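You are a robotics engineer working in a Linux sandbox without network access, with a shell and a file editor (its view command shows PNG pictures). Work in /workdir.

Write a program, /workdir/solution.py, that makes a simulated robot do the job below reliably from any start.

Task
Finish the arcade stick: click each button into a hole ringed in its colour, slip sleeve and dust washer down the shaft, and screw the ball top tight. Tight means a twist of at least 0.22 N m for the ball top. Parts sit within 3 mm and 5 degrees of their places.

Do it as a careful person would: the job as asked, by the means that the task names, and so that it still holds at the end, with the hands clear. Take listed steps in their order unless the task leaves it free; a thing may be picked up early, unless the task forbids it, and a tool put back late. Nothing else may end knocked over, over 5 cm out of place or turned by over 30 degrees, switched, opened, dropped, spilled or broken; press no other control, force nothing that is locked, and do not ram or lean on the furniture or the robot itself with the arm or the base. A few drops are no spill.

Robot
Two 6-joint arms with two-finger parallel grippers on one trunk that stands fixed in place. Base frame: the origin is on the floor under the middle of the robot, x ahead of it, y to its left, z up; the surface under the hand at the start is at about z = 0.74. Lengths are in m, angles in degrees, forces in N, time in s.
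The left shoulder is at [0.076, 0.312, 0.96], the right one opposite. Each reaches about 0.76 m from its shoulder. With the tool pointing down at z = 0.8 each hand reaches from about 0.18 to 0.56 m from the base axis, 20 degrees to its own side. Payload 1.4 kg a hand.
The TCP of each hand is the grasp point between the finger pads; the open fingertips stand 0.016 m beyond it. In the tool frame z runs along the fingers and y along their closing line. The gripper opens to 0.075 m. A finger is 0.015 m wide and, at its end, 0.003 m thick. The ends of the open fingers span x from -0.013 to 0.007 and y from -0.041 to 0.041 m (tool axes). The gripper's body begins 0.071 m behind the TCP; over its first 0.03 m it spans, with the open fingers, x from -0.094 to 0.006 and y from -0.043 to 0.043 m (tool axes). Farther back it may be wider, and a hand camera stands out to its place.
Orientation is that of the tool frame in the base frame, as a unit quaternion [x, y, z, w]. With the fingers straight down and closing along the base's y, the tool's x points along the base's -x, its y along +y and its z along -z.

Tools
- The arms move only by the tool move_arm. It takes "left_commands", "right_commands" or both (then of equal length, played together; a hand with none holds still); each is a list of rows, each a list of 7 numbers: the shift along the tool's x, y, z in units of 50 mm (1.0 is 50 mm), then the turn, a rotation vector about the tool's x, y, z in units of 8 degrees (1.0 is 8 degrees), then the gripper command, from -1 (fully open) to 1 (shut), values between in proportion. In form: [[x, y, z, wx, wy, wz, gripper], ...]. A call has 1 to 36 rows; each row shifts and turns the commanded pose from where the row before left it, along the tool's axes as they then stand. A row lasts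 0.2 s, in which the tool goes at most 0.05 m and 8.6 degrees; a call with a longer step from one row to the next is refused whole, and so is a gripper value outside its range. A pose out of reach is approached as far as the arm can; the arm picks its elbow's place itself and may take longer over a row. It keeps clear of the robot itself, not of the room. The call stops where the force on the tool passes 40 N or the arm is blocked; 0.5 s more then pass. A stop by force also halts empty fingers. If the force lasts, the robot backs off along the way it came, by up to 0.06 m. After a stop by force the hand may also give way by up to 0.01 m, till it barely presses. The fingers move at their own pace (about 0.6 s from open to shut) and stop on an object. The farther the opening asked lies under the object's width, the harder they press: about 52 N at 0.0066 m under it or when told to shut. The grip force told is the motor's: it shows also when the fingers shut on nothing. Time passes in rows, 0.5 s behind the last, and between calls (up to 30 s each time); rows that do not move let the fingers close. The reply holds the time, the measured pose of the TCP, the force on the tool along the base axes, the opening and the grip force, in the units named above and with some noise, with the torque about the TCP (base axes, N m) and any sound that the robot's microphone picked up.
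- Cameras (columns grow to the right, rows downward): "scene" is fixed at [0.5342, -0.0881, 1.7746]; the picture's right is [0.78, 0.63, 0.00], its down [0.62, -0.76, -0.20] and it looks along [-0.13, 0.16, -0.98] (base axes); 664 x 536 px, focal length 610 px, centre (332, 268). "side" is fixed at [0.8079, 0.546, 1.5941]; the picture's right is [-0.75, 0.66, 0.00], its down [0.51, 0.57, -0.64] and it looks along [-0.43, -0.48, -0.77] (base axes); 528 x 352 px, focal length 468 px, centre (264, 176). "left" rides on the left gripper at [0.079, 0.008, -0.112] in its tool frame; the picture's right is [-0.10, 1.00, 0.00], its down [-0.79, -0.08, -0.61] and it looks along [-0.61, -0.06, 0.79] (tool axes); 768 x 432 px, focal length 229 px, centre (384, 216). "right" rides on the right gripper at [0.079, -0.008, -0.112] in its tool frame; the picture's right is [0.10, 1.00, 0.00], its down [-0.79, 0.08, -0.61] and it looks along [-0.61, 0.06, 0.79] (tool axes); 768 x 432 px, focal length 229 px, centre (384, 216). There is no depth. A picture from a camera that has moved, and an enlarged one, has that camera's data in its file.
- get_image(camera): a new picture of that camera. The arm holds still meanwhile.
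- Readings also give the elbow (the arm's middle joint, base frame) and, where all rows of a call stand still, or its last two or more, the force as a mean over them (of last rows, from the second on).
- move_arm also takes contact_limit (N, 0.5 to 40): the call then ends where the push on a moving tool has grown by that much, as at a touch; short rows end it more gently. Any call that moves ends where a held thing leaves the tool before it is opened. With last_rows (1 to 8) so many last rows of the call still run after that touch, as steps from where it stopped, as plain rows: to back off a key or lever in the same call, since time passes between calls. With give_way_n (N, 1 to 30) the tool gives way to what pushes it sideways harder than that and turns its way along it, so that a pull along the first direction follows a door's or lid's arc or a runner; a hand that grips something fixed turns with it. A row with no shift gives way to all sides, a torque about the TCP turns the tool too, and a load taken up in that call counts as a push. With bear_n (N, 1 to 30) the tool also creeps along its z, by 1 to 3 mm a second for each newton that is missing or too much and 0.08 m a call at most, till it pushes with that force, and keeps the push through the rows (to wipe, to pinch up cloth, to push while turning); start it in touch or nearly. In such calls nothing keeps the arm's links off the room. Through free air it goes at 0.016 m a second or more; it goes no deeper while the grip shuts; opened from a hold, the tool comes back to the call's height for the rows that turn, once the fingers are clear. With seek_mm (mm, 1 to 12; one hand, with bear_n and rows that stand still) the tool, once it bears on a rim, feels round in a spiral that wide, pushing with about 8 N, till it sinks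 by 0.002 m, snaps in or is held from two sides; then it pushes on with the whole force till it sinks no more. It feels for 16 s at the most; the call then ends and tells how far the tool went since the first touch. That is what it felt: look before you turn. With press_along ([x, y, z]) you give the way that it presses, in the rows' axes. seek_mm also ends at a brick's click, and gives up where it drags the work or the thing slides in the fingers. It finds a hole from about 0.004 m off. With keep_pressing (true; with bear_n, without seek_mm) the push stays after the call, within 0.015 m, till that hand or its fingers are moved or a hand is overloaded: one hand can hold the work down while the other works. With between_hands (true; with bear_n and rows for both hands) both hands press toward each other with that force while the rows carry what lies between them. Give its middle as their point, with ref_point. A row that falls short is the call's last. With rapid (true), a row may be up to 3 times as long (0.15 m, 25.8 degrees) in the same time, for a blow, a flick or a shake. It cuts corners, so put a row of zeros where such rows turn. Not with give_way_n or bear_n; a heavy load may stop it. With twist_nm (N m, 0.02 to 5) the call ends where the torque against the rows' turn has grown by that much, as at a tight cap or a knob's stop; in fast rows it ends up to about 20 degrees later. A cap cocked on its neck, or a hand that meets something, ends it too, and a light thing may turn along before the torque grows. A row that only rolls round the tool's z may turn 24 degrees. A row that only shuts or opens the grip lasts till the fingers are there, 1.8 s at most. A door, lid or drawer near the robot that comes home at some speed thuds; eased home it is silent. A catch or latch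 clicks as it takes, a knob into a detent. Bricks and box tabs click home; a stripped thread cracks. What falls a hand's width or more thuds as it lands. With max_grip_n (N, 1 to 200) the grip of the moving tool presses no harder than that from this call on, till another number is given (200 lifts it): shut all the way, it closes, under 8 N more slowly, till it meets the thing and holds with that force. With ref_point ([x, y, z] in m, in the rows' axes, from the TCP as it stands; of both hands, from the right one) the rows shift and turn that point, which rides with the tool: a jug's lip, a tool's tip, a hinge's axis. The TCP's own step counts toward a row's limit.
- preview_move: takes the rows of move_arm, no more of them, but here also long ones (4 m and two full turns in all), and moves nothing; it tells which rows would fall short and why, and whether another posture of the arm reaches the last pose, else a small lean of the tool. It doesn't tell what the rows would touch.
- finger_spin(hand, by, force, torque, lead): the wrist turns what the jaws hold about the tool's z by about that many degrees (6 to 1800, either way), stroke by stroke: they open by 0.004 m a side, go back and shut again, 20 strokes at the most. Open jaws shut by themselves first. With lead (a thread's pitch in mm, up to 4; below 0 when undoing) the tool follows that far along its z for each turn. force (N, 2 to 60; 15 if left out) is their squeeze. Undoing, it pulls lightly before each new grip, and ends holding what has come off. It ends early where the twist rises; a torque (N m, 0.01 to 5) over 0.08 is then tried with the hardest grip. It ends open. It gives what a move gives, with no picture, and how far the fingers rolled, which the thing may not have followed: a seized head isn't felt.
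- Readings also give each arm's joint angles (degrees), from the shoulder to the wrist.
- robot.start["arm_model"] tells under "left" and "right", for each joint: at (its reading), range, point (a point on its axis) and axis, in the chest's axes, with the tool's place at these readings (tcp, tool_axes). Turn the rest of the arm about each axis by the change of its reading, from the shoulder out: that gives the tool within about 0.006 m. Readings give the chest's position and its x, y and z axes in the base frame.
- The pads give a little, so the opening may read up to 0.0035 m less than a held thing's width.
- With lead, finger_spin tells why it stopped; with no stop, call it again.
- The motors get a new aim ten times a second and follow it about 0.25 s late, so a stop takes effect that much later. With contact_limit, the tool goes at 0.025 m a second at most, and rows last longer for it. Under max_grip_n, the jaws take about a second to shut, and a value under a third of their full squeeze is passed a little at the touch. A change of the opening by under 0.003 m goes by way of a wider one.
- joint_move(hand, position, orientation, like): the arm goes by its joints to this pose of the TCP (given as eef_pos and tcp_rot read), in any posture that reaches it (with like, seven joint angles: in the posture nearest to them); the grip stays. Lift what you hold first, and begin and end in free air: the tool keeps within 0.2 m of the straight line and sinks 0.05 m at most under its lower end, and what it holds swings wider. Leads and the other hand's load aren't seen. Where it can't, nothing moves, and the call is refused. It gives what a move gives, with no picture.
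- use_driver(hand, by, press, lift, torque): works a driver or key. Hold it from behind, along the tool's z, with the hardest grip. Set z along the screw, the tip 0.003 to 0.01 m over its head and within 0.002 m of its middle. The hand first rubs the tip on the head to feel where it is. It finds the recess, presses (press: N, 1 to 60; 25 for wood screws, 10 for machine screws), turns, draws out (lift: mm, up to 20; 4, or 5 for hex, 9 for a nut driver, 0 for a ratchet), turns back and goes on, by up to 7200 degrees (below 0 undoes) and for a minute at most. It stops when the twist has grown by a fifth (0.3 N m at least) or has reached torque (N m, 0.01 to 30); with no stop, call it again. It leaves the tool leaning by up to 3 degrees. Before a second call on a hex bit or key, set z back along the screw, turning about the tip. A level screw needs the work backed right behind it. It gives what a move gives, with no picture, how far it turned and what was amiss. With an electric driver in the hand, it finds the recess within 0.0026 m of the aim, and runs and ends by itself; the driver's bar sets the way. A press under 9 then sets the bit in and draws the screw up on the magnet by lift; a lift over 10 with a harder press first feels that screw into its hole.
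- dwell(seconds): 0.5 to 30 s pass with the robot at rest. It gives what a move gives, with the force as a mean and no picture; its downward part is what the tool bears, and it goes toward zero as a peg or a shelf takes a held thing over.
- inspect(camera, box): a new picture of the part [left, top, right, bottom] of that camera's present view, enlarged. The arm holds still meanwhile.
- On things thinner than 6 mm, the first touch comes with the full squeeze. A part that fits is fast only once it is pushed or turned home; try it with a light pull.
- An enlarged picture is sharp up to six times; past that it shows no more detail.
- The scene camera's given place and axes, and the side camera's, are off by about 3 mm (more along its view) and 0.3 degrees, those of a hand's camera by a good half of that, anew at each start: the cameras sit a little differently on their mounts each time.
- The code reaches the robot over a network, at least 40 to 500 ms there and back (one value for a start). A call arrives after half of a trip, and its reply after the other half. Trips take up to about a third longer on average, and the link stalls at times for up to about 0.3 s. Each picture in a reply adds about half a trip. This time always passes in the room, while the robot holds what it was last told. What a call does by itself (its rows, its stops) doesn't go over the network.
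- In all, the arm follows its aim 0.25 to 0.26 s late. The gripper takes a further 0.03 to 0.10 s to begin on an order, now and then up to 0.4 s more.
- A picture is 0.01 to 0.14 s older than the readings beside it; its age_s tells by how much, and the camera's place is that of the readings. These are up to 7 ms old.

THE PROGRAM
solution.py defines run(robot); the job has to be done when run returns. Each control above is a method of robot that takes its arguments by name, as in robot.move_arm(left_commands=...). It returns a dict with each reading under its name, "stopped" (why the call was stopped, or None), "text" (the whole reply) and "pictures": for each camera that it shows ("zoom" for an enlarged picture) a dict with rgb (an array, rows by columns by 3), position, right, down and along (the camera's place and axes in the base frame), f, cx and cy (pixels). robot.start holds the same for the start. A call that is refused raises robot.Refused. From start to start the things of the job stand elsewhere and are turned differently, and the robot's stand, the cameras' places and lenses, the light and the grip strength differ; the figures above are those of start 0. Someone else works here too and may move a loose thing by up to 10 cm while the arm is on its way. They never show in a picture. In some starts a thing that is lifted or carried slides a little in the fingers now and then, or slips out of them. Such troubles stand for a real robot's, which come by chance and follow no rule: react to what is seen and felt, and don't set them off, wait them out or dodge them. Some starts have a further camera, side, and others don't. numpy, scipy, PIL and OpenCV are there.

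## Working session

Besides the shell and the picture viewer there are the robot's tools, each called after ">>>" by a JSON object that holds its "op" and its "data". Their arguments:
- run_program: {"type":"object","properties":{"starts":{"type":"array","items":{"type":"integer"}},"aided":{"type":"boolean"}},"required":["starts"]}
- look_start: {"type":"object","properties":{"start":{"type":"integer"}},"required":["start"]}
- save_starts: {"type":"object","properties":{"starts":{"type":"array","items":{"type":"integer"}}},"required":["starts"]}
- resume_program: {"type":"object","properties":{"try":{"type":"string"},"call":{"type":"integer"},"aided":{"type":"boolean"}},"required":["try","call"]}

Start 0 reads:
time: 0.0
left_eef_pos: [0.2453, 0.4817, 0.9819]
left_tcp_rot: [-0.003, 1.0, 0.008, 0.0]
left_contact_force: [0.4, 0.3, 0.6]
left_torque: [-0.01, 0.02, 0.0]
left_grip_width: 0.0751
left_finger_force: 0.0
left_joint angles: [-38.0, 3.9, 0.0, 100.1, 75.4, 90.7, -37.7]
left_elbow: [0.0894, 0.3244, 1.2233]
right_eef_pos: [0.3081, -0.1298, 0.9827]
right_tcp_rot: [-0.002, 1.0, -0.002, 0.001]
right_contact_force: [0.4, -0.8, -0.2]
right_torque: [-0.01, -0.01, 0.01]
right_grip_width: 0.0751
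right_finger_force: 0.0
right_joint angles: [30.3, 14.5, 0.0, 87.6, 78.0, 90.3, 30.2]
right_elbow: [0.1339, -0.2547, 1.2168]
chest position: [0.0001, -0.0001, 0.96]
chest axes: [[1.0, 0.0004, 0.0], [-0.0004, 1.0, 0.0], [0.0, 0.0, 1.0]]
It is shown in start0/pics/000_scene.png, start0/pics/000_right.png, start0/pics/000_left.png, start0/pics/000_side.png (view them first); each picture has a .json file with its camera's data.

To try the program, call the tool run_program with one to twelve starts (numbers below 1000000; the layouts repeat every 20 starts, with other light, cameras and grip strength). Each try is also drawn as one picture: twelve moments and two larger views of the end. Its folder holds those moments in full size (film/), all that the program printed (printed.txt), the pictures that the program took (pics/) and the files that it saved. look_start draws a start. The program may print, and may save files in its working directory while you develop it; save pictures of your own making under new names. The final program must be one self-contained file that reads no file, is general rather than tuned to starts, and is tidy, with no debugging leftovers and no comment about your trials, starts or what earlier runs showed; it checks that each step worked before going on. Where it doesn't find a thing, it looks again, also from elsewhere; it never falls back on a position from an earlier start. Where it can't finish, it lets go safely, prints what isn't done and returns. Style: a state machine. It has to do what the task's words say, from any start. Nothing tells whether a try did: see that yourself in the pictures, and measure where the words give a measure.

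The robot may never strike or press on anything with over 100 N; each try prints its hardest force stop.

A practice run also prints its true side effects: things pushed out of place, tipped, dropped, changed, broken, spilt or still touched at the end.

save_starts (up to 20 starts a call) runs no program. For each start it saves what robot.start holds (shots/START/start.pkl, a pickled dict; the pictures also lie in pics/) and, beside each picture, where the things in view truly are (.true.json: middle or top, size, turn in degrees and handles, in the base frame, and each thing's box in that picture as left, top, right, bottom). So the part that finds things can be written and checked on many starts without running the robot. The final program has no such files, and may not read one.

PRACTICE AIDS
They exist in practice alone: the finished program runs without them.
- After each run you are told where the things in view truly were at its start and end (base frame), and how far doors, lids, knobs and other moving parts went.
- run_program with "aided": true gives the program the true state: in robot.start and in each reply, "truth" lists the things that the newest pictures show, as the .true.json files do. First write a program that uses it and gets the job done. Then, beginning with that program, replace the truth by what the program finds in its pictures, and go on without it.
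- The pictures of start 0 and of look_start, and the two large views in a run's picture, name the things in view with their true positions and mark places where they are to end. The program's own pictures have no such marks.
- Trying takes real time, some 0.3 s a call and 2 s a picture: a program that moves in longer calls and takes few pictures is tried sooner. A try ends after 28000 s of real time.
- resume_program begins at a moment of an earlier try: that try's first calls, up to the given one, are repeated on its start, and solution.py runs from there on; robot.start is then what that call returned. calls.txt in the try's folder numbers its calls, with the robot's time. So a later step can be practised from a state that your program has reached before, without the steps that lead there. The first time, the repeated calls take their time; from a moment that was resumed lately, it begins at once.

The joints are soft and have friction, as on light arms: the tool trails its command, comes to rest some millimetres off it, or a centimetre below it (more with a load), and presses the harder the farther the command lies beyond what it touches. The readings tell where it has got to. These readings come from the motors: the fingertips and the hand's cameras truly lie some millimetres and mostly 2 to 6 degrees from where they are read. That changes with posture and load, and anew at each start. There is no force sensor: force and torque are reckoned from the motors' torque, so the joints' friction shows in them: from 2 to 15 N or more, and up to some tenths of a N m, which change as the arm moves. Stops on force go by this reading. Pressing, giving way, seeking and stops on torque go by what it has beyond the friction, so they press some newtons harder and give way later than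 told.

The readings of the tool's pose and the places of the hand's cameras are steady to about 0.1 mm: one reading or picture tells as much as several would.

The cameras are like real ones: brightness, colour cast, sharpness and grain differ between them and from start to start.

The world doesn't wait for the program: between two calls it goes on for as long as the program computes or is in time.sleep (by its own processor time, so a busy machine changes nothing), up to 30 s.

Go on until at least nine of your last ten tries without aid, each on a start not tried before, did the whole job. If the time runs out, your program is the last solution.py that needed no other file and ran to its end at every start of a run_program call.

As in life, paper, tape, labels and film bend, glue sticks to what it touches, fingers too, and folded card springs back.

```bash
cd /workdir; ls -laR . | head -50; cat start0/pics/*.json; nproc; python3 -V
```

```text
.:
total 16
drwxr-xr-x  4 agent agent 4096 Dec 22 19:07 .
drwxr-xr-x 22 root  root  4096 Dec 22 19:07 ..
drwxr-xr-x  2 agent agent 4096 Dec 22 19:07 pics
drwxr-xr-x  3 agent agent 4096 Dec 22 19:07 start0

./pics:
total 8
drwxr-xr-x 2 agent agent 4096 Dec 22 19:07 .
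drwxr-xr-x 4 agent agent 4096 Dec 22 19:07 ..

./start0:
total 12
drwxr-xr-x 3 agent agent 4096 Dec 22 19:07 .
drwxr-xr-x 4 agent agent 4096 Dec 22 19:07 ..
drwxr-xr-x 2 agent agent 4096 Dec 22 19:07 pics

./start0/pics:
total 1648
drwxr-xr-x 2 agent agent   4096 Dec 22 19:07 .
drwxr-xr-x 3 agent agent   4096 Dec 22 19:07 ..
-rw-r--r-- 1 agent agent    197 Jan  1  1970 000_left.json
-rw-r--r-- 1 agent agent 403066 Jan  1  1970 000_left.png
-rw-r--r-- 1 agent agent    197 Jan  1  1970 000_right.json
-rw-r--r-- 1 agent agent 420917 Jan  1  1970 000_right.png
-rw-r--r-- 1 agent agent    198 Jan  1  1970 000_scene.json
-rw-r--r-- 1 agent agent 554556 Jan  1  1970 000_scene.png
-rw-r--r-- 1 agent agent    195 Jan  1  1970 000_side.json
-rw-r--r-- 1 agent agent 275818 Jan  1  1970 000_side.png
{"position": [0.1659, 0.487, 1.0942], "right": [0.0924, 0.9956, 0.0166], "down": [0.7867, -0.0832, 0.6116], "along": [0.6103, -0.0435, -0.791], "f": 229.3, "cx": 384.0, "cy": 216.0, "age_s": 0.043}{"position": [0.229, -0.1375, 1.096], "right": [-0.1008, 0.9949, -0.0033], "down": [0.785, 0.0815, 0.6141], "along": [0.6112, 0.0593, -0.7893], "f": 229.3, "cx": 384.0, "cy": 216.0, "age_s": 0.043}{"position": [0.5342, -0.0881, 1.7746], "right": [0.7773, 0.6291, 0.0], "down": [0.6158, -0.7609, -0.2046], "along": [-0.1287, 0.1591, -0.9788], "f": 609.7, "cx": 332.0, "cy": 268.0, "age_s": 0.039}{"position": [0.8079, 0.546, 1.5941], "right": [-0.7478, 0.6639, 0.0], "down": [0.5096, 0.574, -0.641], "along": [-0.4255, -0.4793, -0.7676], "f": 468.4, "cx": 264.0, "cy": 176.0, "age_s": 0.087}2
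Python 3.13.15
```

View /workdir/start0/pics/000_scene.png

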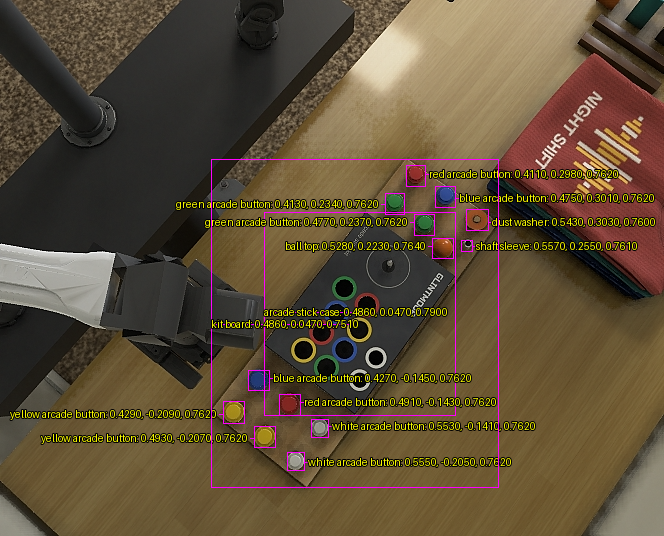

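View /workdir/start0/pics/000_right.png

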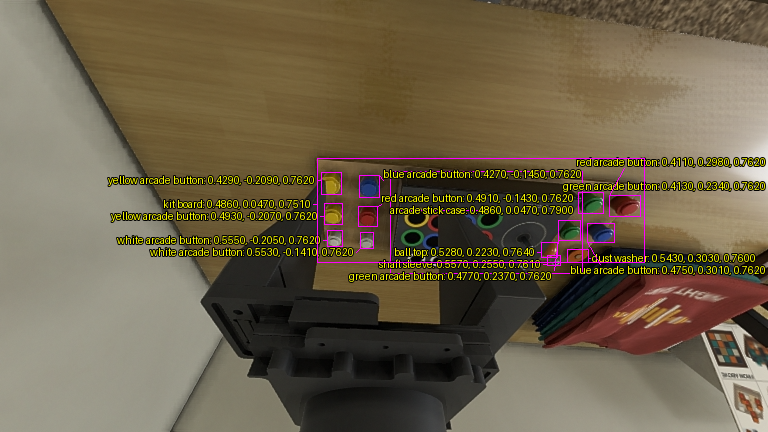

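View /workdir/start0/pics/000_left.png

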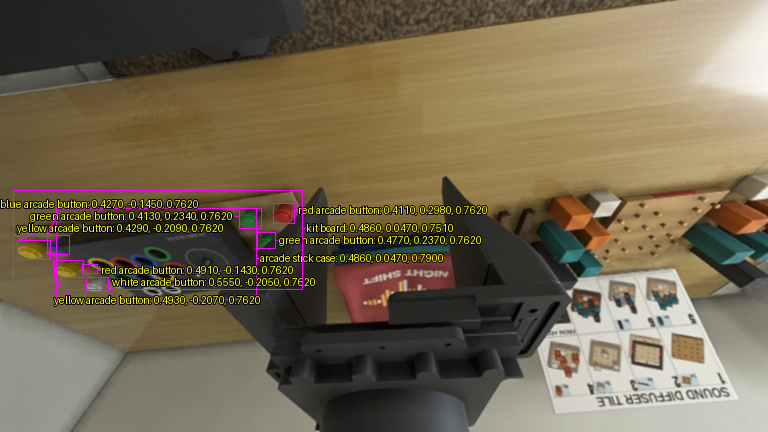

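View /workdir/start0/pics/000_side.png

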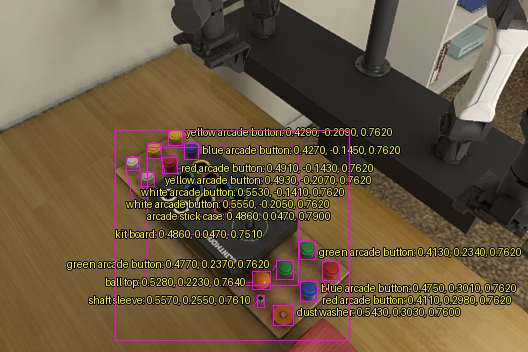

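>>> {"op": "save_starts", "data": {"starts": [0,1,2,3,4,5,6,7,8,9,10,11,12,13,14,15,16,17,18,19]}}

```text
shots/0: start.pkl, pics/000_scene.true.json, pics/000_right.true.json, pics/000_left.true.json, pics/000_side.true.json
shots/1: start.pkl, pics/000_scene.true.json, pics/000_right.true.json, pics/000_left.true.json, pics/000_side.true.json
shots/2: start.pkl, pics/000_scene.true.json, pics/000_right.true.json, pics/000_left.true.json, pics/000_side.true.json
shots/3: start.pkl, pics/000_scene.true.json, pics/000_right.true.json, pics/000_left.true.json, pics/000_side.true.json
shots/4: start.pkl, pics/000_scene.true.json, pics/000_right.true.json, pics/000_left.true.json, pics/000_side.true.json
shots/5: start.pkl, pics/000_scene.true.json, pics/000_right.true.json, pics/000_left.true.json, pics/000_side.true.json
shots/6: start.pkl, pics/000_scene.true.json, pics/000_right.true.json, pics/000_left.true.json, pics/000_side.true.json
shots/7: start.pkl, pics/000_scene.true.json, pics/000_right.true.json, pics/000_left.true.json, pics/000_side.true.json
shots/8: start.pkl, pics/000_scene.true.json, pics/000_right.true.json, pics/000_left.true.json, pics/000_side.true.json
shots/9: start.pkl, pics/000_scene.true.json, pics/000_right.true.json, pics/000_left.true.json, pics/000_side.true.json
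shots/10: start.pkl, pics/000_scene.true.json, pics/000_right.true.json, pics/000_left.true.json, pics/000_side.true.json
shots/11: start.pkl, pics/000_scene.true.json, pics/000_right.true.json, pics/000_left.true.json, pics/000_side.true.json
shots/12: start.pkl, pics/000_scene.true.json, pics/000_right.true.json, pics/000_left.true.json, pics/000_side.true.json
shots/13: start.pkl, pics/000_scene.true.json, pics/000_right.true.json, pics/000_left.true.json, pics/000_side.true.json
shots/14: start.pkl, pics/000_scene.true.json, pics/000_right.true.json, pics/000_left.true.json, pics/000_side.true.json
shots/15: start.pkl, pics/000_scene.true.json, pics/000_right.true.json, pics/000_left.true.json, pics/000_side.true.json
shots/16: start.pkl, pics/000_scene.true.json, pics/000_right.true.json, pics/000_left.true.json, pics/000_side.true.json
shots/17: start.pkl, pics/000_scene.true.json, pics/000_right.true.json, pics/000_left.true.json, pics/000_side.true.json
shots/18: start.pkl, pics/000_scene.true.json, pics/000_right.true.json, pics/000_left.true.json, pics/000_side.true.json
shots/19: start.pkl, pics/000_scene.true.json, pics/000_right.true.json, pics/000_left.true.json, pics/000_side.true.json
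```

```bash
cd /workdir; ls shots/0 shots/0/pics; cat shots/0/pics/000_scene.true.json; echo; python3 -c "
import pickle
s=pickle.load(open('shots/0/start.pkl','rb'))
for k,v in s.items():
    if k=='pictures':
        for c,p in v.items(): print(c,{a:(b.shape if a=='rgb' else b) for a,b in p.items()})
    else: print(k,repr(v))
"; pip list 2>/dev/null; free -g; which gcc g++ cc
```

```text
shots/0:
pics
start.pkl

shots/0/pics:
000_left.json
000_left.png
000_left.true.json
000_right.json
000_right.png
000_right.true.json
000_scene.json
000_scene.png
000_scene.true.json
000_side.json
000_side.png
000_side.true.json
{"time_s": 0.0, "things": [{"name": "arcade stick case", "centre": [0.486, 0.047, 0.79], "size": [0.28, 0.185, 0.084], "yaw": -88.0, "tilt": 0, "foot_top_z": [0.748, 0.832], "box": [264, 212, 455, 415]}, {"name": "shaft sleeve", "centre": [0.557, 0.255, 0.761], "size": [0.014, 0.014, 0.026], "yaw": 92.0, "tilt": 0, "foot_top_z": [0.748, 0.774], "box": [461, 240, 472, 251]}, {"name": "dust washer", "centre": [0.543, 0.303, 0.76], "size": [0.038, 0.038, 0.002], "yaw": 92.0, "tilt": 0, "foot_top_z": [0.759, 0.761], "box": [466, 209, 488, 230]}, {"name": "red arcade button", "centre": [0.491, -0.143, 0.762], "size": [0.033, 0.033, 0.028], "yaw": 92.0, "tilt": 0, "foot_top_z": [0.748, 0.775], "box": [279, 394, 300, 415]}, {"name": "green arcade button", "centre": [0.413, 0.234, 0.762], "size": [0.033, 0.033, 0.028], "yaw": 92.0, "tilt": 0, "foot_top_z": [0.748, 0.775], "box": [385, 193, 404, 214]}, {"name": "yellow arcade button", "centre": [0.429, -0.209, 0.762], "size": [0.033, 0.033, 0.028], "yaw": 92.0, "tilt": 0, "foot_top_z": [0.748, 0.775], "box": [223, 401, 244, 423]}, {"name": "blue arcade button", "centre": [0.475, 0.301, 0.762], "size": [0.033, 0.033,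 0.028], "yaw": 92.0, "tilt": 0, "foot_top_z": [0.748, 0.775], "box": [435, 186, 455, 207]}, {"name": "blue arcade button", "centre": [0.427, -0.145, 0.762], "size": [0.033, 0.033, 0.028], "yaw": 92.0, "tilt": 0, "foot_top_z": [0.748, 0.775], "box": [248, 370, 269, 390]}, {"name": "red arcade button", "centre": [0.411, 0.298, 0.762], "size": [0.033, 0.033, 0.028], "yaw": 92.0, "tilt": 0, "foot_top_z": [0.748, 0.775], "box": [406, 165, 425, 186]}, {"name": "green arcade button", "centre": [0.477, 0.237, 0.762], "size": [0.033, 0.033, 0.028], "yaw": 92.0, "tilt": 0, "foot_top_z": [0.748, 0.775], "box": [414, 214, 434, 235]}, {"name": "yellow arcade button", "centre": [0.493, -0.207, 0.762], "size": [0.033, 0.033, 0.028], "yaw": 92.0, "tilt": 0, "foot_top_z": [0.748, 0.775], "box": [254, 426, 275, 447]}, {"name": "white arcade button", "centre": [0.553, -0.141, 0.762], "size": [0.027, 0.027, 0.028], "yaw": 92.0, "tilt": 0, "foot_top_z": [0.748, 0.775], "box": [311, 419, 328, 437]}, {"name": "white arcade button", "centre": [0.555, -0.205, 0.762], "size": [0.027, 0.027, 0.028], "yaw": 92.0, "tilt": 0, "foot_top_z": [0.748, 0.775], "box": [287, 452, 304, 470]}, {"name": "ball top", "centre": [0.528, 0.223, 0.764], "size": [0.034, 0.035, 0.033], "yaw": 92.0, "tilt": 0, "foot_top_z": [0.748, 0.781], "box": [432, 238, 453, 258]}, {"name": "kit board", "centre": [0.486, 0.047, 0.751], "size": [0.556, 0.2, 0.023], "yaw": -88.0, "tilt": 0, "foot_top_z": [0.74, 0.763], "box": [211, 159, 498, 487]}]}
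stopped None
text 'time: 0.0\nleft_eef_pos: [0.2453, 0.4817, 0.9819]\nleft_tcp_rot: [-0.003, 1.0, 0.008, 0.0]\nleft_contact_force: [0.4, 0.3, 0.6]\nleft_torque: [-0.01, 0.02, 0.0]\nleft_grip_width: 0.0751\nleft_finger_force: 0.0\nleft_joint angles: [-38.0, 3.9, 0.0, 100.1, 75.4, 90.7, -37.7]\nleft_elbow: [0.0894, 0.3244, 1.2233]\nright_eef_pos: [0.3081, -0.1298, 0.9827]\nright_tcp_rot: [-0.002, 1.0, -0.002, 0.001]\nright_contact_force: [0.4, -0.8, -0.2]\nright_torque: [-0.01, -0.01, 0.01]\nright_grip_width: 0.0751\nright_finger_force: 0.0\nright_joint angles: [30.3, 14.5, 0.0, 87.6, 78.0, 90.3, 30.2]\nright_elbow: [0.1339, -0.2547, 1.2168]\nchest position: [0.0001, -0.0001, 0.96]\nchest axes: [[1.0, 0.0004, 0.0], [-0.0004, 1.0, 0.0], [0.0, 0.0, 1.0]]'
time 0.0
left_eef_pos [0.2453, 0.4817, 0.9819]
left_tcp_rot [-0.003, 1.0, 0.008, 0.0]
left_contact_force [0.4, 0.3, 0.6]
left_torque [-0.01, 0.02, 0.0]
left_grip_width 0.0751
left_finger_force 0.0
left_joint angles [-38.0, 3.9, 0.0, 100.1, 75.4, 90.7, -37.7]
left_elbow [0.0894, 0.3244, 1.2233]
right_eef_pos [0.3081, -0.1298, 0.9827]
right_tcp_rot [-0.002, 1.0, -0.002, 0.001]
right_contact_force [0.4, -0.8, -0.2]
right_torque [-0.01, -0.01, 0.01]
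right_grip_width 0.0751
right_finger_force 0.0
right_joint angles [30.3, 14.5, 0.0, 87.6, 78.0, 90.3, 30.2]
right_elbow [0.1339, -0.2547, 1.2168]
chest position [0.0001, -0.0001, 0.96]
chest axes [[1.0, 0.0004, 0.0], [-0.0004, 1.0, 0.0], [0.0, 0.0, 1.0]]
scene {'position': array([ 0.5342, -0.0881,  1.7746]), 'right': array([0.7773, 0.6291, 0.    ]), 'down': array([ 0.6158, -0.7609, -0.2046]), 'along': array([-0.1287,  0.1591, -0.9788]), 'f': 609.7, 'cx': 332.0, 'cy': 268.0, 'age_s': 0.039, 'rgb': (536, 664, 3)}
right {'position': array([ 0.229 , -0.1375,  1.096 ]), 'right': array([-0.1008,  0.9949, -0.0033]), 'down': array([0.785 , 0.0815, 0.6141]), 'along': array([ 0.6112,  0.0593, -0.7893]), 'f': 229.3, 'cx': 384.0, 'cy': 216.0, 'age_s': 0.043, 'rgb': (432, 768, 3)}
left {'position': array([0.1659, 0.487 , 1.0942]), 'right': array([0.0924, 0.9956, 0.0166]), 'down': array([ 0.7867, -0.0832,  0.6116]), 'along': array([ 0.6103, -0.0435, -0.791 ]), 'f': 229.3, 'cx': 384.0, 'cy': 216.0, 'age_s': 0.043, 'rgb': (432, 768, 3)}
side {'position': array([0.8079, 0.546 , 1.5941]), 'right': array([-0.7478,  0.6639,  0.    ]), 'down': array([ 0.5096,  0.574 , -0.641 ]), 'along': array([-0.4255, -0.4793, -0.7676]), 'f': 468.4, 'cx': 264.0, 'cy': 176.0, 'age_s': 0.087, 'rgb': (352, 528, 3)}
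arm_model {'left': {'at': [-38.02, 3.94, 0.0, 100.1, 75.42, 90.68, -37.74], 'range': [[-148.0, 173.0], [-88.0, 118.0], [0.0, 0.0], [2.0, 175.0], [-88.0, 88.0], [2.0, 178.0], [-118.0, 118.0]], 'point': [[0.06, 0.3, -0.0409], [0.0758, 0.3123, 0.0], [0.0758, 0.3123, 0.0], [0.09, 0.3235, 0.2634], [0.2888, 0.4788, 0.2622], [0.3204, 0.5036, 0.1886], [0.2893, 0.4798, 0.1529]], 'axis': [[0.0, 0.0, -1.0], [-0.6159, 0.7878, 0.0], [0.0, 0.0, 0.0], [-0.6159, 0.7878, 0.0], [-0.6159, 0.7878, 0.0], [0.7878, 0.6159, 0.0096], [-0.0003, -0.0153, 0.9999]], 'slides': [False, False, False, False, False, False, False], 'tcp': [0.2454, 0.4816, 0.0219], 'tool_axes': [[-1.0, -0.0048, -0.0003], [-0.0048, 0.9999, 0.0153], [0.0003, 0.0153, -0.9999]]}, 'right': {'at': [30.34, 14.47, 0.0, 87.58, 77.97, 90.25, 30.18], 'range': [[-148.0, 173.0], [-88.0, 118.0], [0.0, 0.0], [2.0, 175.0], [-88.0, 88.0], [2.0, 178.0], [-118.0, 118.0]], 'point': [[0.06, -0.3, -0.0409], [0.0772, -0.2899, 0.0], [0.0772, -0.2899, 0.0], [0.1342, -0.2566, 0.2556], [0.3518, -0.1292, 0.2631], [0.3858, -0.1093, 0.1891], [0.3518, -0.1294, 0.1538]], 'axis': [[0.0, 0.0, 1.0], [-0.5052, 0.863, 0.0], [0.0, 0.0, 0.0], [-0.5052, 0.863, 0.0], [-0.5052, 0.863, 0.0], [-0.863, -0.5052, 0.0004], [0.0019, -0.004, -1.0]], 'slides': [False, False, False, False, False, False, False], 'tcp': [0.3081, -0.13, 0.0228], 'tool_axes': [[-1.0, -0.0029, -0.0019], [-0.0029, 1.0, -0.004], [0.0019, -0.004, -1.0]]}}
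               total        used        free      shared  buff/cache   available
Mem:               3           0           3           0           0           3
Swap:              0           0           0which: no gcc in (/usr/local/sbin:/usr/local/bin:/usr/sbin:/usr/bin:/sbin:/bin)
which: no g++ in (/usr/local/sbin:/usr/local/bin:/usr/sbin:/usr/bin:/sbin:/bin)
which: no cc in (/usr/local/sbin:/usr/local/bin:/usr/sbin:/usr/bin:/sbin:/bin)
```

```bash
cd /workdir; python3 -c "
import json,pickle,numpy as np
from PIL import Image
for i in range(20):
    s=pickle.load(open(f'shots/{i}/start.pkl','rb'))
    T={}
    for c in s['pictures']:
        for t in json.load(open(f'shots/{i}/pics/000_{c}.true.json'))['things']:
            T[(t['name'],tuple(t['centre']))]=t
    case=[t for t in T.values() if 'case' in t['name']][0]
    print('==',i,list(s['pictures']),case['centre'],case['size'],case['yaw'],case['foot_top_z'], s['left_eef_pos'],s['right_eef_pos'],s['chest position'], np.round(s['pictures']['scene']['position'],2), s['pictures']['scene']['f'],s['pictures']['left']['f'],s['pictures']['scene']['rgb'].shape)
    a=np.radians(case['yaw']+90);R=np.array([[np.cos(a),np.sin(a)],[-np.sin(a),np.cos(a)]])
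    o=[]
    for t in T.values():
        if 'case' in t['name']: continue
        p=R@(np.array(t['centre'][:2])-case['centre'][:2])*1000
        o.append('%s(%d,%d|%d)'%(t['name'].replace(' arcade button',''),round(p[0]),round(p[1]),t['size'][0]*1000))
    print('   ',' '.join(o))
ims=[Image.fromarray(pickle.load(open(f'shots/{i}/start.pkl','rb'))['pictures']['scene']['rgb']) for i in range(20)]
for k in range(4):
  M=Image.new('RGB',(664*3,536*2))
  for j,im in enumerate(ims[k*6:k*6+6]): M.paste(im,(664*(j%3),536*(j//3)))
  M.save(f'/tmp/m{k}.png')
"
```

```text
== 0 ['scene', 'right', 'left', 'side'] [0.486, 0.047, 0.79] [0.28, 0.185, 0.084] -88.0 [0.748, 0.832] [0.2453, 0.4817, 0.9819] [0.3081, -0.1298, 0.9827] [0.0001, -0.0001, 0.96] [ 0.53 -0.09  1.77] 609.7 229.3 (536, 664, 3)
    shaft sleeve(78,205|14) dust washer(66,254|38) red(-2,-190|33) green(-66,189|33) yellow(-66,-254|33) blue(-2,254|33) blue(-66,-190|33) red(-66,253|33) green(-2,190|33) yellow(-2,-254|33) white(60,-190|27) white(60,-254|27) ball top(48,174|34) kit board(0,0|556)
== 1 ['scene', 'right', 'left', 'side'] [0.455, 0.077, 0.79] [0.28, 0.185, 0.084] -88.0 [0.748, 0.832] [0.3107, 0.2418, 0.9833] [0.2872, -0.4254, 0.9811] [0.0, -0.0002, 0.9602] [ 0.33 -0.34  1.78] 736.3 229.3 (536, 664, 3)
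    shaft sleeve(79,204|14) dust washer(68,254|38) red(-4,-190|33) green(-64,191|33) yellow(-68,-253|33) blue(0,254|33) blue(-68,-189|33) red(-64,255|33) green(0,190|33) yellow(-4,-254|33) white(58,-190|27) white(58,-254|27) ball top(49,175|34) kit board(0,0|556)
== 2 ['scene', 'right', 'left', 'side'] [0.481, -0.025, 0.79] [0.28, 0.185, 0.084] -88.0 [0.748, 0.832] [0.2703, 0.4545, 0.9813] [0.2547, -0.4739, 1.0276] [-0.0, -0.0001, 0.9598] [0.63 0.08 1.85] 671.2 229.3 (536, 664, 3)
    shaft sleeve(77,205|14) dust washer(65,255|38) red(-1,-190|33) green(-66,190|33) yellow(-64,-254|33) blue(-3,254|33) blue(-65,-190|33) red(-67,253|33) green(-2,190|33) yellow(0,-254|33) white(61,-189|27) white(62,-253|27) ball top(47,175|34)
== 3 ['scene', 'right', 'left', 'side'] [0.433, 0.048, 0.79] [0.28, 0.185, 0.084] -88.0 [0.748, 0.832] [0.2401, 0.4816, 1.0317] [0.2789, -0.4405, 1.0107] [-0.0, 0.0001, 0.96] [ 0.33 -0.07  1.87] 581.0 229.3 (536, 664, 3)Traceback (most recent call last):
  File "<string>", line 17, in <module>
    o.append('%s(%d,%d|%d)'%(t['name'].replace(' arcade button',''),round(p[0]),round(p[1]),t['size'][0]*1000))
                                                                                            ~^^^^^^^^
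KeyError: 'size'
```

View /tmp/m0.png

```text
The path /tmp/m0.png does not exist. Please provide a valid path.
```

```bash
cd /workdir; python3 -c "
import json,pickle,numpy as np
from PIL import Image
for i in range(20):
    s=pickle.load(open(f'shots/{i}/start.pkl','rb'))
    T={}
    for c in s['pictures']:
        for t in json.load(open(f'shots/{i}/pics/000_{c}.true.json'))['things']:
            if 'size' not in t: print(t); continue
            T[(t['name'],tuple(t['centre']))]=t
    case=[t for t in T.values() if 'case' in t['name']][0]
    print('==',i,list(s['pictures'])[3:],case['centre'],case['size'],case['yaw'],case['foot_top_z'], np.round(s['pictures']['scene']['position'],2), s['pictures']['scene']['f'],s['pictures']['left']['f'],s['pictures']['scene']['rgb'].shape)
    a=np.radians(case['yaw']+90);R=np.array([[np.cos(a),np.sin(a)],[-np.sin(a),np.cos(a)]])
    o=[]
    for t in T.values():
        if 'case' in t['name']: continue
        p=R@(np.array(t['centre'][:2])-case['centre'][:2])*1000
        o.append('%s(%d,%d|%d)'%(t['name'].replace(' arcade button',''),round(p[0]),round(p[1]),t['size'][0]*1000))
    print('   ',' '.join(o))
ims=[Image.fromarray(pickle.load(open(f'shots/{i}/start.pkl','rb'))['pictures']['scene']['rgb']) for i in range(20)]
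for k in range(4):
  M=Image.new('RGB',(664*3,536*2))
  for j,im in enumerate(ims[k*6:k*6+6]): M.paste(im,(664*(j%3),536*(j//3)))
  M.save(f'/tmp/m{k}.png')
"
```

```text
== 0 ['side'] [0.486, 0.047, 0.79] [0.28, 0.185, 0.084] -88.0 [0.748, 0.832] [ 0.53 -0.09  1.77] 609.7 229.3 (536, 664, 3)
    shaft sleeve(78,205|14) dust washer(66,254|38) red(-2,-190|33) green(-66,189|33) yellow(-66,-254|33) blue(-2,254|33) blue(-66,-190|33) red(-66,253|33) green(-2,190|33) yellow(-2,-254|33) white(60,-190|27) white(60,-254|27) ball top(48,174|34) kit board(0,0|556)
== 1 ['side'] [0.455, 0.077, 0.79] [0.28, 0.185, 0.084] -88.0 [0.748, 0.832] [ 0.33 -0.34  1.78] 736.3 229.3 (536, 664, 3)
    shaft sleeve(79,204|14) dust washer(68,254|38) red(-4,-190|33) green(-64,191|33) yellow(-68,-253|33) blue(0,254|33) blue(-68,-189|33) red(-64,255|33) green(0,190|33) yellow(-4,-254|33) white(58,-190|27) white(58,-254|27) ball top(49,175|34) kit board(0,0|556)
== 2 ['side'] [0.481, -0.025, 0.79] [0.28, 0.185, 0.084] -88.0 [0.748, 0.832] [0.63 0.08 1.85] 671.2 229.3 (536, 664, 3)
    shaft sleeve(77,205|14) dust washer(65,255|38) red(-1,-190|33) green(-66,190|33) yellow(-64,-254|33) blue(-3,254|33) blue(-65,-190|33) red(-67,253|33) green(-2,190|33) yellow(0,-254|33) white(61,-189|27) white(62,-253|27) ball top(47,175|34)
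{'name': 'red t-shirt', 'centre': [0.627, 0.503, 0.809], 'corners': [[0.475, 0.644, 0.817], [0.464, 0.37, 0.814], [0.796, 0.367, 0.815], [0.793, 0.641, 0.809]], 'top_z': 0.837, 'own_corners': [[0.785, 0.544, 0.798], [0.783, 0.453, 0.8], [0.68, 0.402, 0.809], [0.684, 0.602, 0.808]], 'lies_open': 0.28, 'neck': [0.807, 0.499, 0.785], 'box': [379, 20, 564, 158]}
{'name': 'red t-shirt', 'centre': [0.627, 0.503, 0.809], 'corners': [[0.475, 0.644, 0.817], [0.464, 0.37, 0.814], [0.796, 0.367, 0.815], [0.793, 0.641, 0.809]], 'top_z': 0.837, 'own_corners': [[0.785, 0.544, 0.798], [0.783, 0.453, 0.8], [0.68, 0.402, 0.809], [0.684, 0.602, 0.808]], 'lies_open': 0.28, 'neck': [0.807, 0.499, 0.785], 'box': [640, 265, 768, 337]}
{'name': 'red t-shirt', 'centre': [0.627, 0.503, 0.809], 'corners': [[0.475, 0.644, 0.817], [0.464, 0.37, 0.814], [0.796, 0.367, 0.815], [0.793, 0.641, 0.809]], 'top_z': 0.837, 'own_corners': [[0.785, 0.544, 0.798], [0.783, 0.453, 0.8], [0.68, 0.402, 0.809], [0.684, 0.602, 0.808]], 'lies_open': 0.28, 'neck': [0.807, 0.499, 0.785], 'box': [337, 233, 453, 327]}
{'name': 'red t-shirt', 'centre': [0.627, 0.503, 0.809], 'corners': [[0.475, 0.644, 0.817], [0.464, 0.37, 0.814], [0.796, 0.367, 0.815], [0.793, 0.641, 0.809]], 'top_z': 0.837, 'own_corners': [[0.785, 0.544, 0.798], [0.783, 0.453, 0.8], [0.68, 0.402, 0.809], [0.684, 0.602, 0.808]], 'lies_open': 0.28, 'neck': [0.807, 0.499, 0.785], 'box': [119, 272, 323, 352]}
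== 3 ['side'] [0.433, 0.048, 0.79] [0.28, 0.185, 0.084] -88.0 [0.748, 0.832] [ 0.33 -0.07  1.87] 581.0 229.3 (536, 664, 3)
    shaft sleeve(78,205|14) dust washer(66,254|38) red(-3,-190|33) green(-66,190|33) yellow(-66,-254|33) blue(-2,254|33) blue(-67,-190|33) red(-66,254|33) green(-2,190|33) yellow(-2,-254|33) white(59,-190|27) white(60,-253|27) ball top(48,175|34)
== 4 ['side'] [0.379, -0.006, 0.79] [0.28, 0.185, 0.084] -88.0 [0.748, 0.832] [0.56 0.05 2.07] 736.3 229.3 (536, 664, 3)
    shaft sleeve(79,205|14) dust washer(67,254|38) red(-3,-190|33) green(-65,190|33) yellow(-67,-254|33) blue(-1,254|33) blue(-67,-190|33) red(-65,254|33) green(-1,190|33) yellow(-3,-254|33) white(59,-190|27) white(59,-254|27) ball top(49,175|34) kit board(0,0|556)
== 5 ['side'] [0.44, 0.033, 0.79] [0.28, 0.185, 0.084] -93.0 [0.748, 0.832] [ 0.45 -0.41  1.75] 691.8 229.3 (536, 664, 3)
    shaft sleeve(77,205|14) dust washer(66,255|38) red(-1,-189|33) green(-66,190|33) yellow(-65,-254|33) blue(-2,254|33) blue(-65,-190|33) red(-66,254|33) green(-3,190|33) yellow(-2,-253|33) white(61,-189|27) white(60,-253|27) ball top(48,176|34) kit board(0,0|556)
== 6 ['side'] [0.373, 0.005, 0.79] [0.28, 0.185, 0.084] -90.0 [0.748, 0.832] [0.74 0.   2.  ] 736.3 229.3 (536, 664, 3)
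    shaft sleeve(77,206|14) dust washer(64,255|38) red(-1,-190|33) green(-67,190|33) yellow(-65,-254|33) blue(-4,254|33) blue(-65,-190|33) red(-68,254|33) green(-3,190|33) yellow(-1,-254|33) white(61,-189|27) white(61,-253|27) ball top(47,176|34) kit board(0,0|556)
== 7 ['side'] [0.392, -0.012, 0.79] [0.28, 0.185, 0.084] -87.0 [0.748, 0.832] [ 0.61 -0.    2.06] 736.3 229.3 (536, 664, 3)
    shaft sleeve(80,204|14) dust washer(68,253|38) red(-3,-190|33) green(-64,191|33) yellow(-67,-254|33) blue(0,253|33) blue(-67,-190|33) red(-64,255|33) green(0,189|33) yellow(-4,-254|33) white(59,-190|27) white(58,-254|27) ball top(49,175|34) kit board(0,0|556)
== 8 ['side'] [0.426, -0.006, 0.79] [0.28, 0.185, 0.084] -94.0 [0.748, 0.832] [ 0.8  -0.05  2.07] 736.3 229.3 (536, 664, 3)
    shaft sleeve(78,205|14) dust washer(66,254|38) red(-2,-190|33) green(-66,190|33) yellow(-65,-254|33) blue(-2,254|33) blue(-66,-190|33) red(-66,254|33) green(-2,190|33) yellow(-1,-254|33) white(60,-190|27) white(61,-254|27) ball top(48,175|34) kit board(0,0|556) frame bar(47,680|168)
== 9 ['side'] [0.395, 0.04, 0.79] [0.28, 0.185, 0.084] -84.0 [0.748, 0.832] [0.51 0.25 2.12] 736.3 229.3 (536, 664, 3)
    shaft sleeve(79,205|14) dust washer(67,254|38) red(-2,-190|33) green(-65,191|33) yellow(-66,-254|33) blue(-1,255|33) blue(-66,-189|33) red(-65,254|33) green(-1,190|33) yellow(-1,-253|33) white(61,-189|27) white(60,-254|27) ball top(49,176|34) kit board(0,0|556)
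{'name': 'red t-shirt', 'centre': [0.626, 0.503, 0.809], 'corners': [[0.474, 0.644, 0.817], [0.464, 0.37, 0.814], [0.796, 0.367, 0.815], [0.793, 0.641, 0.809]], 'top_z': 0.837, 'own_corners': [[0.785, 0.544, 0.798], [0.783, 0.454, 0.8], [0.679, 0.402, 0.809], [0.684, 0.603, 0.808]], 'lies_open': 0.28, 'neck': [0.807, 0.499, 0.785], 'box': [363, 0, 584, 101]}
{'name': 'red t-shirt', 'centre': [0.626, 0.503, 0.809], 'corners': [[0.474, 0.644, 0.817], [0.464, 0.37, 0.814], [0.796, 0.367, 0.815], [0.793, 0.641, 0.809]], 'top_z': 0.837, 'own_corners': [[0.785, 0.544, 0.798], [0.783, 0.454, 0.8], [0.679, 0.402, 0.809], [0.684, 0.603, 0.808]], 'lies_open': 0.28, 'neck': [0.807, 0.499, 0.785], 'box': [629, 255, 768, 335]}
{'name': 'red t-shirt', 'centre': [0.626, 0.503, 0.809], 'corners': [[0.474, 0.644, 0.817], [0.464, 0.37, 0.814], [0.796, 0.367, 0.815], [0.793, 0.641, 0.809]], 'top_z': 0.837, 'own_corners': [[0.785, 0.544, 0.798], [0.783, 0.454, 0.8], [0.679, 0.402, 0.809], [0.684, 0.603, 0.808]], 'lies_open': 0.28, 'neck': [0.807, 0.499, 0.785], 'box': [328, 247, 457, 331]}
{'name': 'red t-shirt', 'centre': [0.626, 0.503, 0.809], 'corners': [[0.474, 0.644, 0.817], [0.464, 0.37, 0.814], [0.796, 0.367, 0.815], [0.793, 0.641, 0.809]], 'top_z': 0.837, 'own_corners': [[0.785, 0.544, 0.798], [0.783, 0.454, 0.8], [0.679, 0.402, 0.809], [0.684, 0.603, 0.808]], 'lies_open': 0.28, 'neck': [0.807, 0.499, 0.785], 'box': [315, 326, 367, 352]}
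== 10 ['side'] [0.434, 0.055, 0.79] [0.28, 0.185, 0.084] -83.0 [0.748, 0.832] [ 0.3  -0.24  1.83] 710.7 229.3 (536, 664, 3)
    shaft sleeve(80,205|14) dust washer(67,254|38) red(-3,-190|33) green(-65,191|33) yellow(-68,-253|33) blue(0,255|33) blue(-68,-189|33) red(-64,255|33) green(-1,191|33) yellow(-4,-253|33) white(58,-190|27) white(57,-254|27) ball top(49,175|34) frame bar(166,649|168)
== 11 ['side'] [0.424, -0.055, 0.79] [0.28, 0.185, 0.084] -91.0 [0.748, 0.832] [ 0.63 -0.14  1.69] 651.3 229.3 (536, 664, 3)
    shaft sleeve(78,204|14) dust washer(67,253|38) red(-3,-190|33) green(-65,190|33) yellow(-67,-254|33) blue(-1,254|33) blue(-67,-190|33) red(-65,254|33) green(-1,190|33) yellow(-3,-254|33) white(59,-191|27) white(59,-255|27) ball top(48,175|34) kit board(0,0|556)
== 12 ['side'] [0.486, 0.091, 0.79] [0.28, 0.185, 0.084] -87.0 [0.748, 0.832] [ 0.52 -0.03  1.87] 602.4 229.3 (536, 664, 3)
    shaft sleeve(76,205|14) dust washer(63,254|38) red(-1,-190|33) green(-68,189|33) yellow(-64,-255|33) blue(-5,254|33) blue(-65,-191|33) red(-69,253|33) green(-4,189|33) yellow(0,-254|33) white(61,-189|27) white(62,-254|27) ball top(46,175|34)
== 13 ['side'] [0.441, 0.099, 0.79] [0.28, 0.185, 0.084] -96.0 [0.748, 0.832] [0.36 0.48 1.73] 696.1 229.3 (536, 664, 3)
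    shaft sleeve(79,204|14) dust washer(67,253|38) red(-2,-190|33) green(-65,190|33) yellow(-66,-254|33) blue(-2,254|33) blue(-66,-190|33) red(-65,254|33) green(-1,190|33) yellow(-2,-254|33) white(60,-190|27) white(60,-254|27) ball top(49,175|34) kit board(0,0|556)
== 14 ['side'] [0.441, 0.009, 0.79] [0.28, 0.185, 0.084] -89.0 [0.748, 0.832] [0.52 0.41 1.74] 683.5 229.3 (536, 664, 3)
    shaft sleeve(77,206|14) dust washer(64,254|38) red(-1,-190|33) green(-68,189|33) yellow(-64,-255|33) blue(-4,254|33) blue(-65,-191|33) red(-68,253|33) green(-4,190|33) yellow(0,-254|33) white(61,-190|27) white(62,-254|27) ball top(47,175|34) kit board(0,0|556) frame bar(91,659|168)
== 15 ['side'] [0.484, -0.049, 0.79] [0.28, 0.185, 0.084] -85.0 [0.748, 0.832] [ 0.24 -0.02  1.86] 654.5 229.3 (536, 664, 3)
    shaft sleeve(78,205|14) dust washer(65,254|38) red(-2,-191|33) green(-67,190|33) yellow(-66,-254|33) blue(-2,254|33) blue(-66,-190|33) red(-66,254|33) green(-2,190|33) yellow(-2,-254|33) white(60,-190|27) white(60,-254|27) ball top(47,175|34) orange block(64,773|36) frame bar(144,658|168)
== 16 ['side'] [0.45, 0.06, 0.79] [0.28, 0.185, 0.084] -92.0 [0.748, 0.832] [ 0.09 -0.15  1.8 ] 604.2 229.3 (536, 664, 3)
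    shaft sleeve(78,205|14) dust washer(66,254|38) red(-1,-190|33) green(-66,190|33) yellow(-65,-254|33) blue(-2,254|33) blue(-65,-190|33) red(-66,254|33) green(-2,190|33) yellow(-1,-254|33) white(61,-190|27) white(61,-254|27) ball top(48,175|34)
{'name': 'red t-shirt', 'centre': [0.627, 0.453, 0.809], 'corners': [[0.475, 0.594, 0.817], [0.464, 0.32, 0.814], [0.796, 0.317, 0.815], [0.793, 0.591, 0.809]], 'top_z': 0.837, 'own_corners': [[0.785, 0.494, 0.798], [0.783, 0.403, 0.8], [0.68, 0.352, 0.809], [0.684, 0.552, 0.808]], 'lies_open': 0.28, 'neck': [0.807, 0.449, 0.785], 'box': [237, 0, 462, 134]}
{'name': 'red t-shirt', 'centre': [0.627, 0.453, 0.809], 'corners': [[0.475, 0.594, 0.817], [0.464, 0.32, 0.814], [0.796, 0.317, 0.815], [0.793, 0.591, 0.809]], 'top_z': 0.837, 'own_corners': [[0.785, 0.494, 0.798], [0.783, 0.403, 0.8], [0.68, 0.352, 0.809], [0.684, 0.552, 0.808]], 'lies_open': 0.28, 'neck': [0.807, 0.449, 0.785], 'box': [600, 280, 768, 357]}
{'name': 'red t-shirt', 'centre': [0.627, 0.453, 0.809], 'corners': [[0.475, 0.594, 0.817], [0.464, 0.32, 0.814], [0.796, 0.317, 0.815], [0.793, 0.591, 0.809]], 'top_z': 0.837, 'own_corners': [[0.785, 0.494, 0.798], [0.783, 0.403, 0.8], [0.68, 0.352, 0.809], [0.684, 0.552, 0.808]], 'lies_open': 0.28, 'neck': [0.807, 0.449, 0.785], 'box': [332, 248, 461, 326]}
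{'name': 'red t-shirt', 'centre': [0.627, 0.453, 0.809], 'corners': [[0.475, 0.594, 0.817], [0.464, 0.32, 0.814], [0.796, 0.317, 0.815], [0.793, 0.591, 0.809]], 'top_z': 0.837, 'own_corners': [[0.785, 0.494, 0.798], [0.783, 0.403, 0.8], [0.68, 0.352, 0.809], [0.684, 0.552, 0.808]], 'lies_open': 0.28, 'neck': [0.807, 0.449, 0.785], 'box': [207, 314, 306, 352]}
== 17 ['side'] [0.439, 0.007, 0.79] [0.28, 0.185, 0.084] -90.0 [0.748, 0.832] [ 0.29 -0.04  1.87] 598.7 229.3 (536, 664, 3)
    shaft sleeve(77,205|14) dust washer(65,254|38) red(-1,-190|33) green(-67,190|33) yellow(-64,-254|33) blue(-3,254|33) blue(-65,-190|33) red(-67,254|33) green(-3,190|33) yellow(0,-254|33) white(61,-190|27) white(62,-254|27) ball top(47,175|34) frame bar(81,662|168)
== 18 ['side'] [0.369, -0.021, 0.79] [0.28, 0.185, 0.084] -89.0 [0.748, 0.832] [0.47 0.11 2.07] 736.3 229.3 (536, 664, 3)
    shaft sleeve(78,206|14) dust washer(65,255|38) red(-2,-190|33) green(-67,190|33) yellow(-66,-254|33) blue(-3,254|33) blue(-66,-190|33) red(-67,254|33) green(-3,190|33) yellow(-2,-254|33) white(60,-190|27) white(60,-254|27) ball top(48,175|34) kit board(0,0|556)
{'name': 'red t-shirt', 'centre': [0.627, 0.503, 0.809], 'corners': [[0.475, 0.644, 0.817], [0.464, 0.37, 0.814], [0.796, 0.367, 0.815], [0.793, 0.641, 0.809]], 'top_z': 0.837, 'own_corners': [[0.785, 0.544, 0.798], [0.783, 0.453, 0.8], [0.68, 0.402, 0.809], [0.684, 0.602, 0.808]], 'lies_open': 0.28, 'neck': [0.807, 0.499, 0.785], 'box': [458, 486, 580, 536]}
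{'name': 'red t-shirt', 'centre': [0.627, 0.503, 0.809], 'corners': [[0.475, 0.644, 0.817], [0.464, 0.37, 0.814], [0.796, 0.367, 0.815], [0.793, 0.641, 0.809]], 'top_z': 0.837, 'own_corners': [[0.785, 0.544, 0.798], [0.783, 0.453, 0.8], [0.68, 0.402, 0.809], [0.684, 0.602, 0.808]], 'lies_open': 0.28, 'neck': [0.807, 0.499, 0.785], 'box': [654, 257, 768, 334]}
{'name': 'red t-shirt', 'centre': [0.627, 0.503, 0.809], 'corners': [[0.475, 0.644, 0.817], [0.464, 0.37, 0.814], [0.796, 0.367, 0.815], [0.793, 0.641, 0.809]], 'top_z': 0.837, 'own_corners': [[0.785, 0.544, 0.798], [0.783, 0.453, 0.8], [0.68, 0.402, 0.809], [0.684, 0.602, 0.808]], 'lies_open': 0.28, 'neck': [0.807, 0.499, 0.785], 'box': [329, 255, 451, 324]}
{'name': 'red t-shirt', 'centre': [0.627, 0.503, 0.809], 'corners': [[0.475, 0.644, 0.817], [0.464, 0.37, 0.814], [0.796, 0.367, 0.815], [0.793, 0.641, 0.809]], 'top_z': 0.837, 'own_corners': [[0.785, 0.544, 0.798], [0.783, 0.453, 0.8], [0.68, 0.402, 0.809], [0.684, 0.602, 0.808]], 'lies_open': 0.28, 'neck': [0.807, 0.499, 0.785], 'box': [176, 290, 329, 352]}
== 19 ['side'] [0.412, 0.06, 0.79] [0.28, 0.185, 0.084] -93.0 [0.748, 0.832] [0.51 0.16 1.83] 736.3 229.3 (536, 664, 3)
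    shaft sleeve(77,204|14) dust washer(66,254|38) red(-2,-190|33) green(-66,190|33) yellow(-66,-255|33) blue(-2,253|33) blue(-65,-191|33) red(-66,254|33) green(-3,189|33) yellow(-2,-254|33) white(60,-190|27) white(60,-254|27) ball top(48,175|34) frame bar(73,664|168)
```

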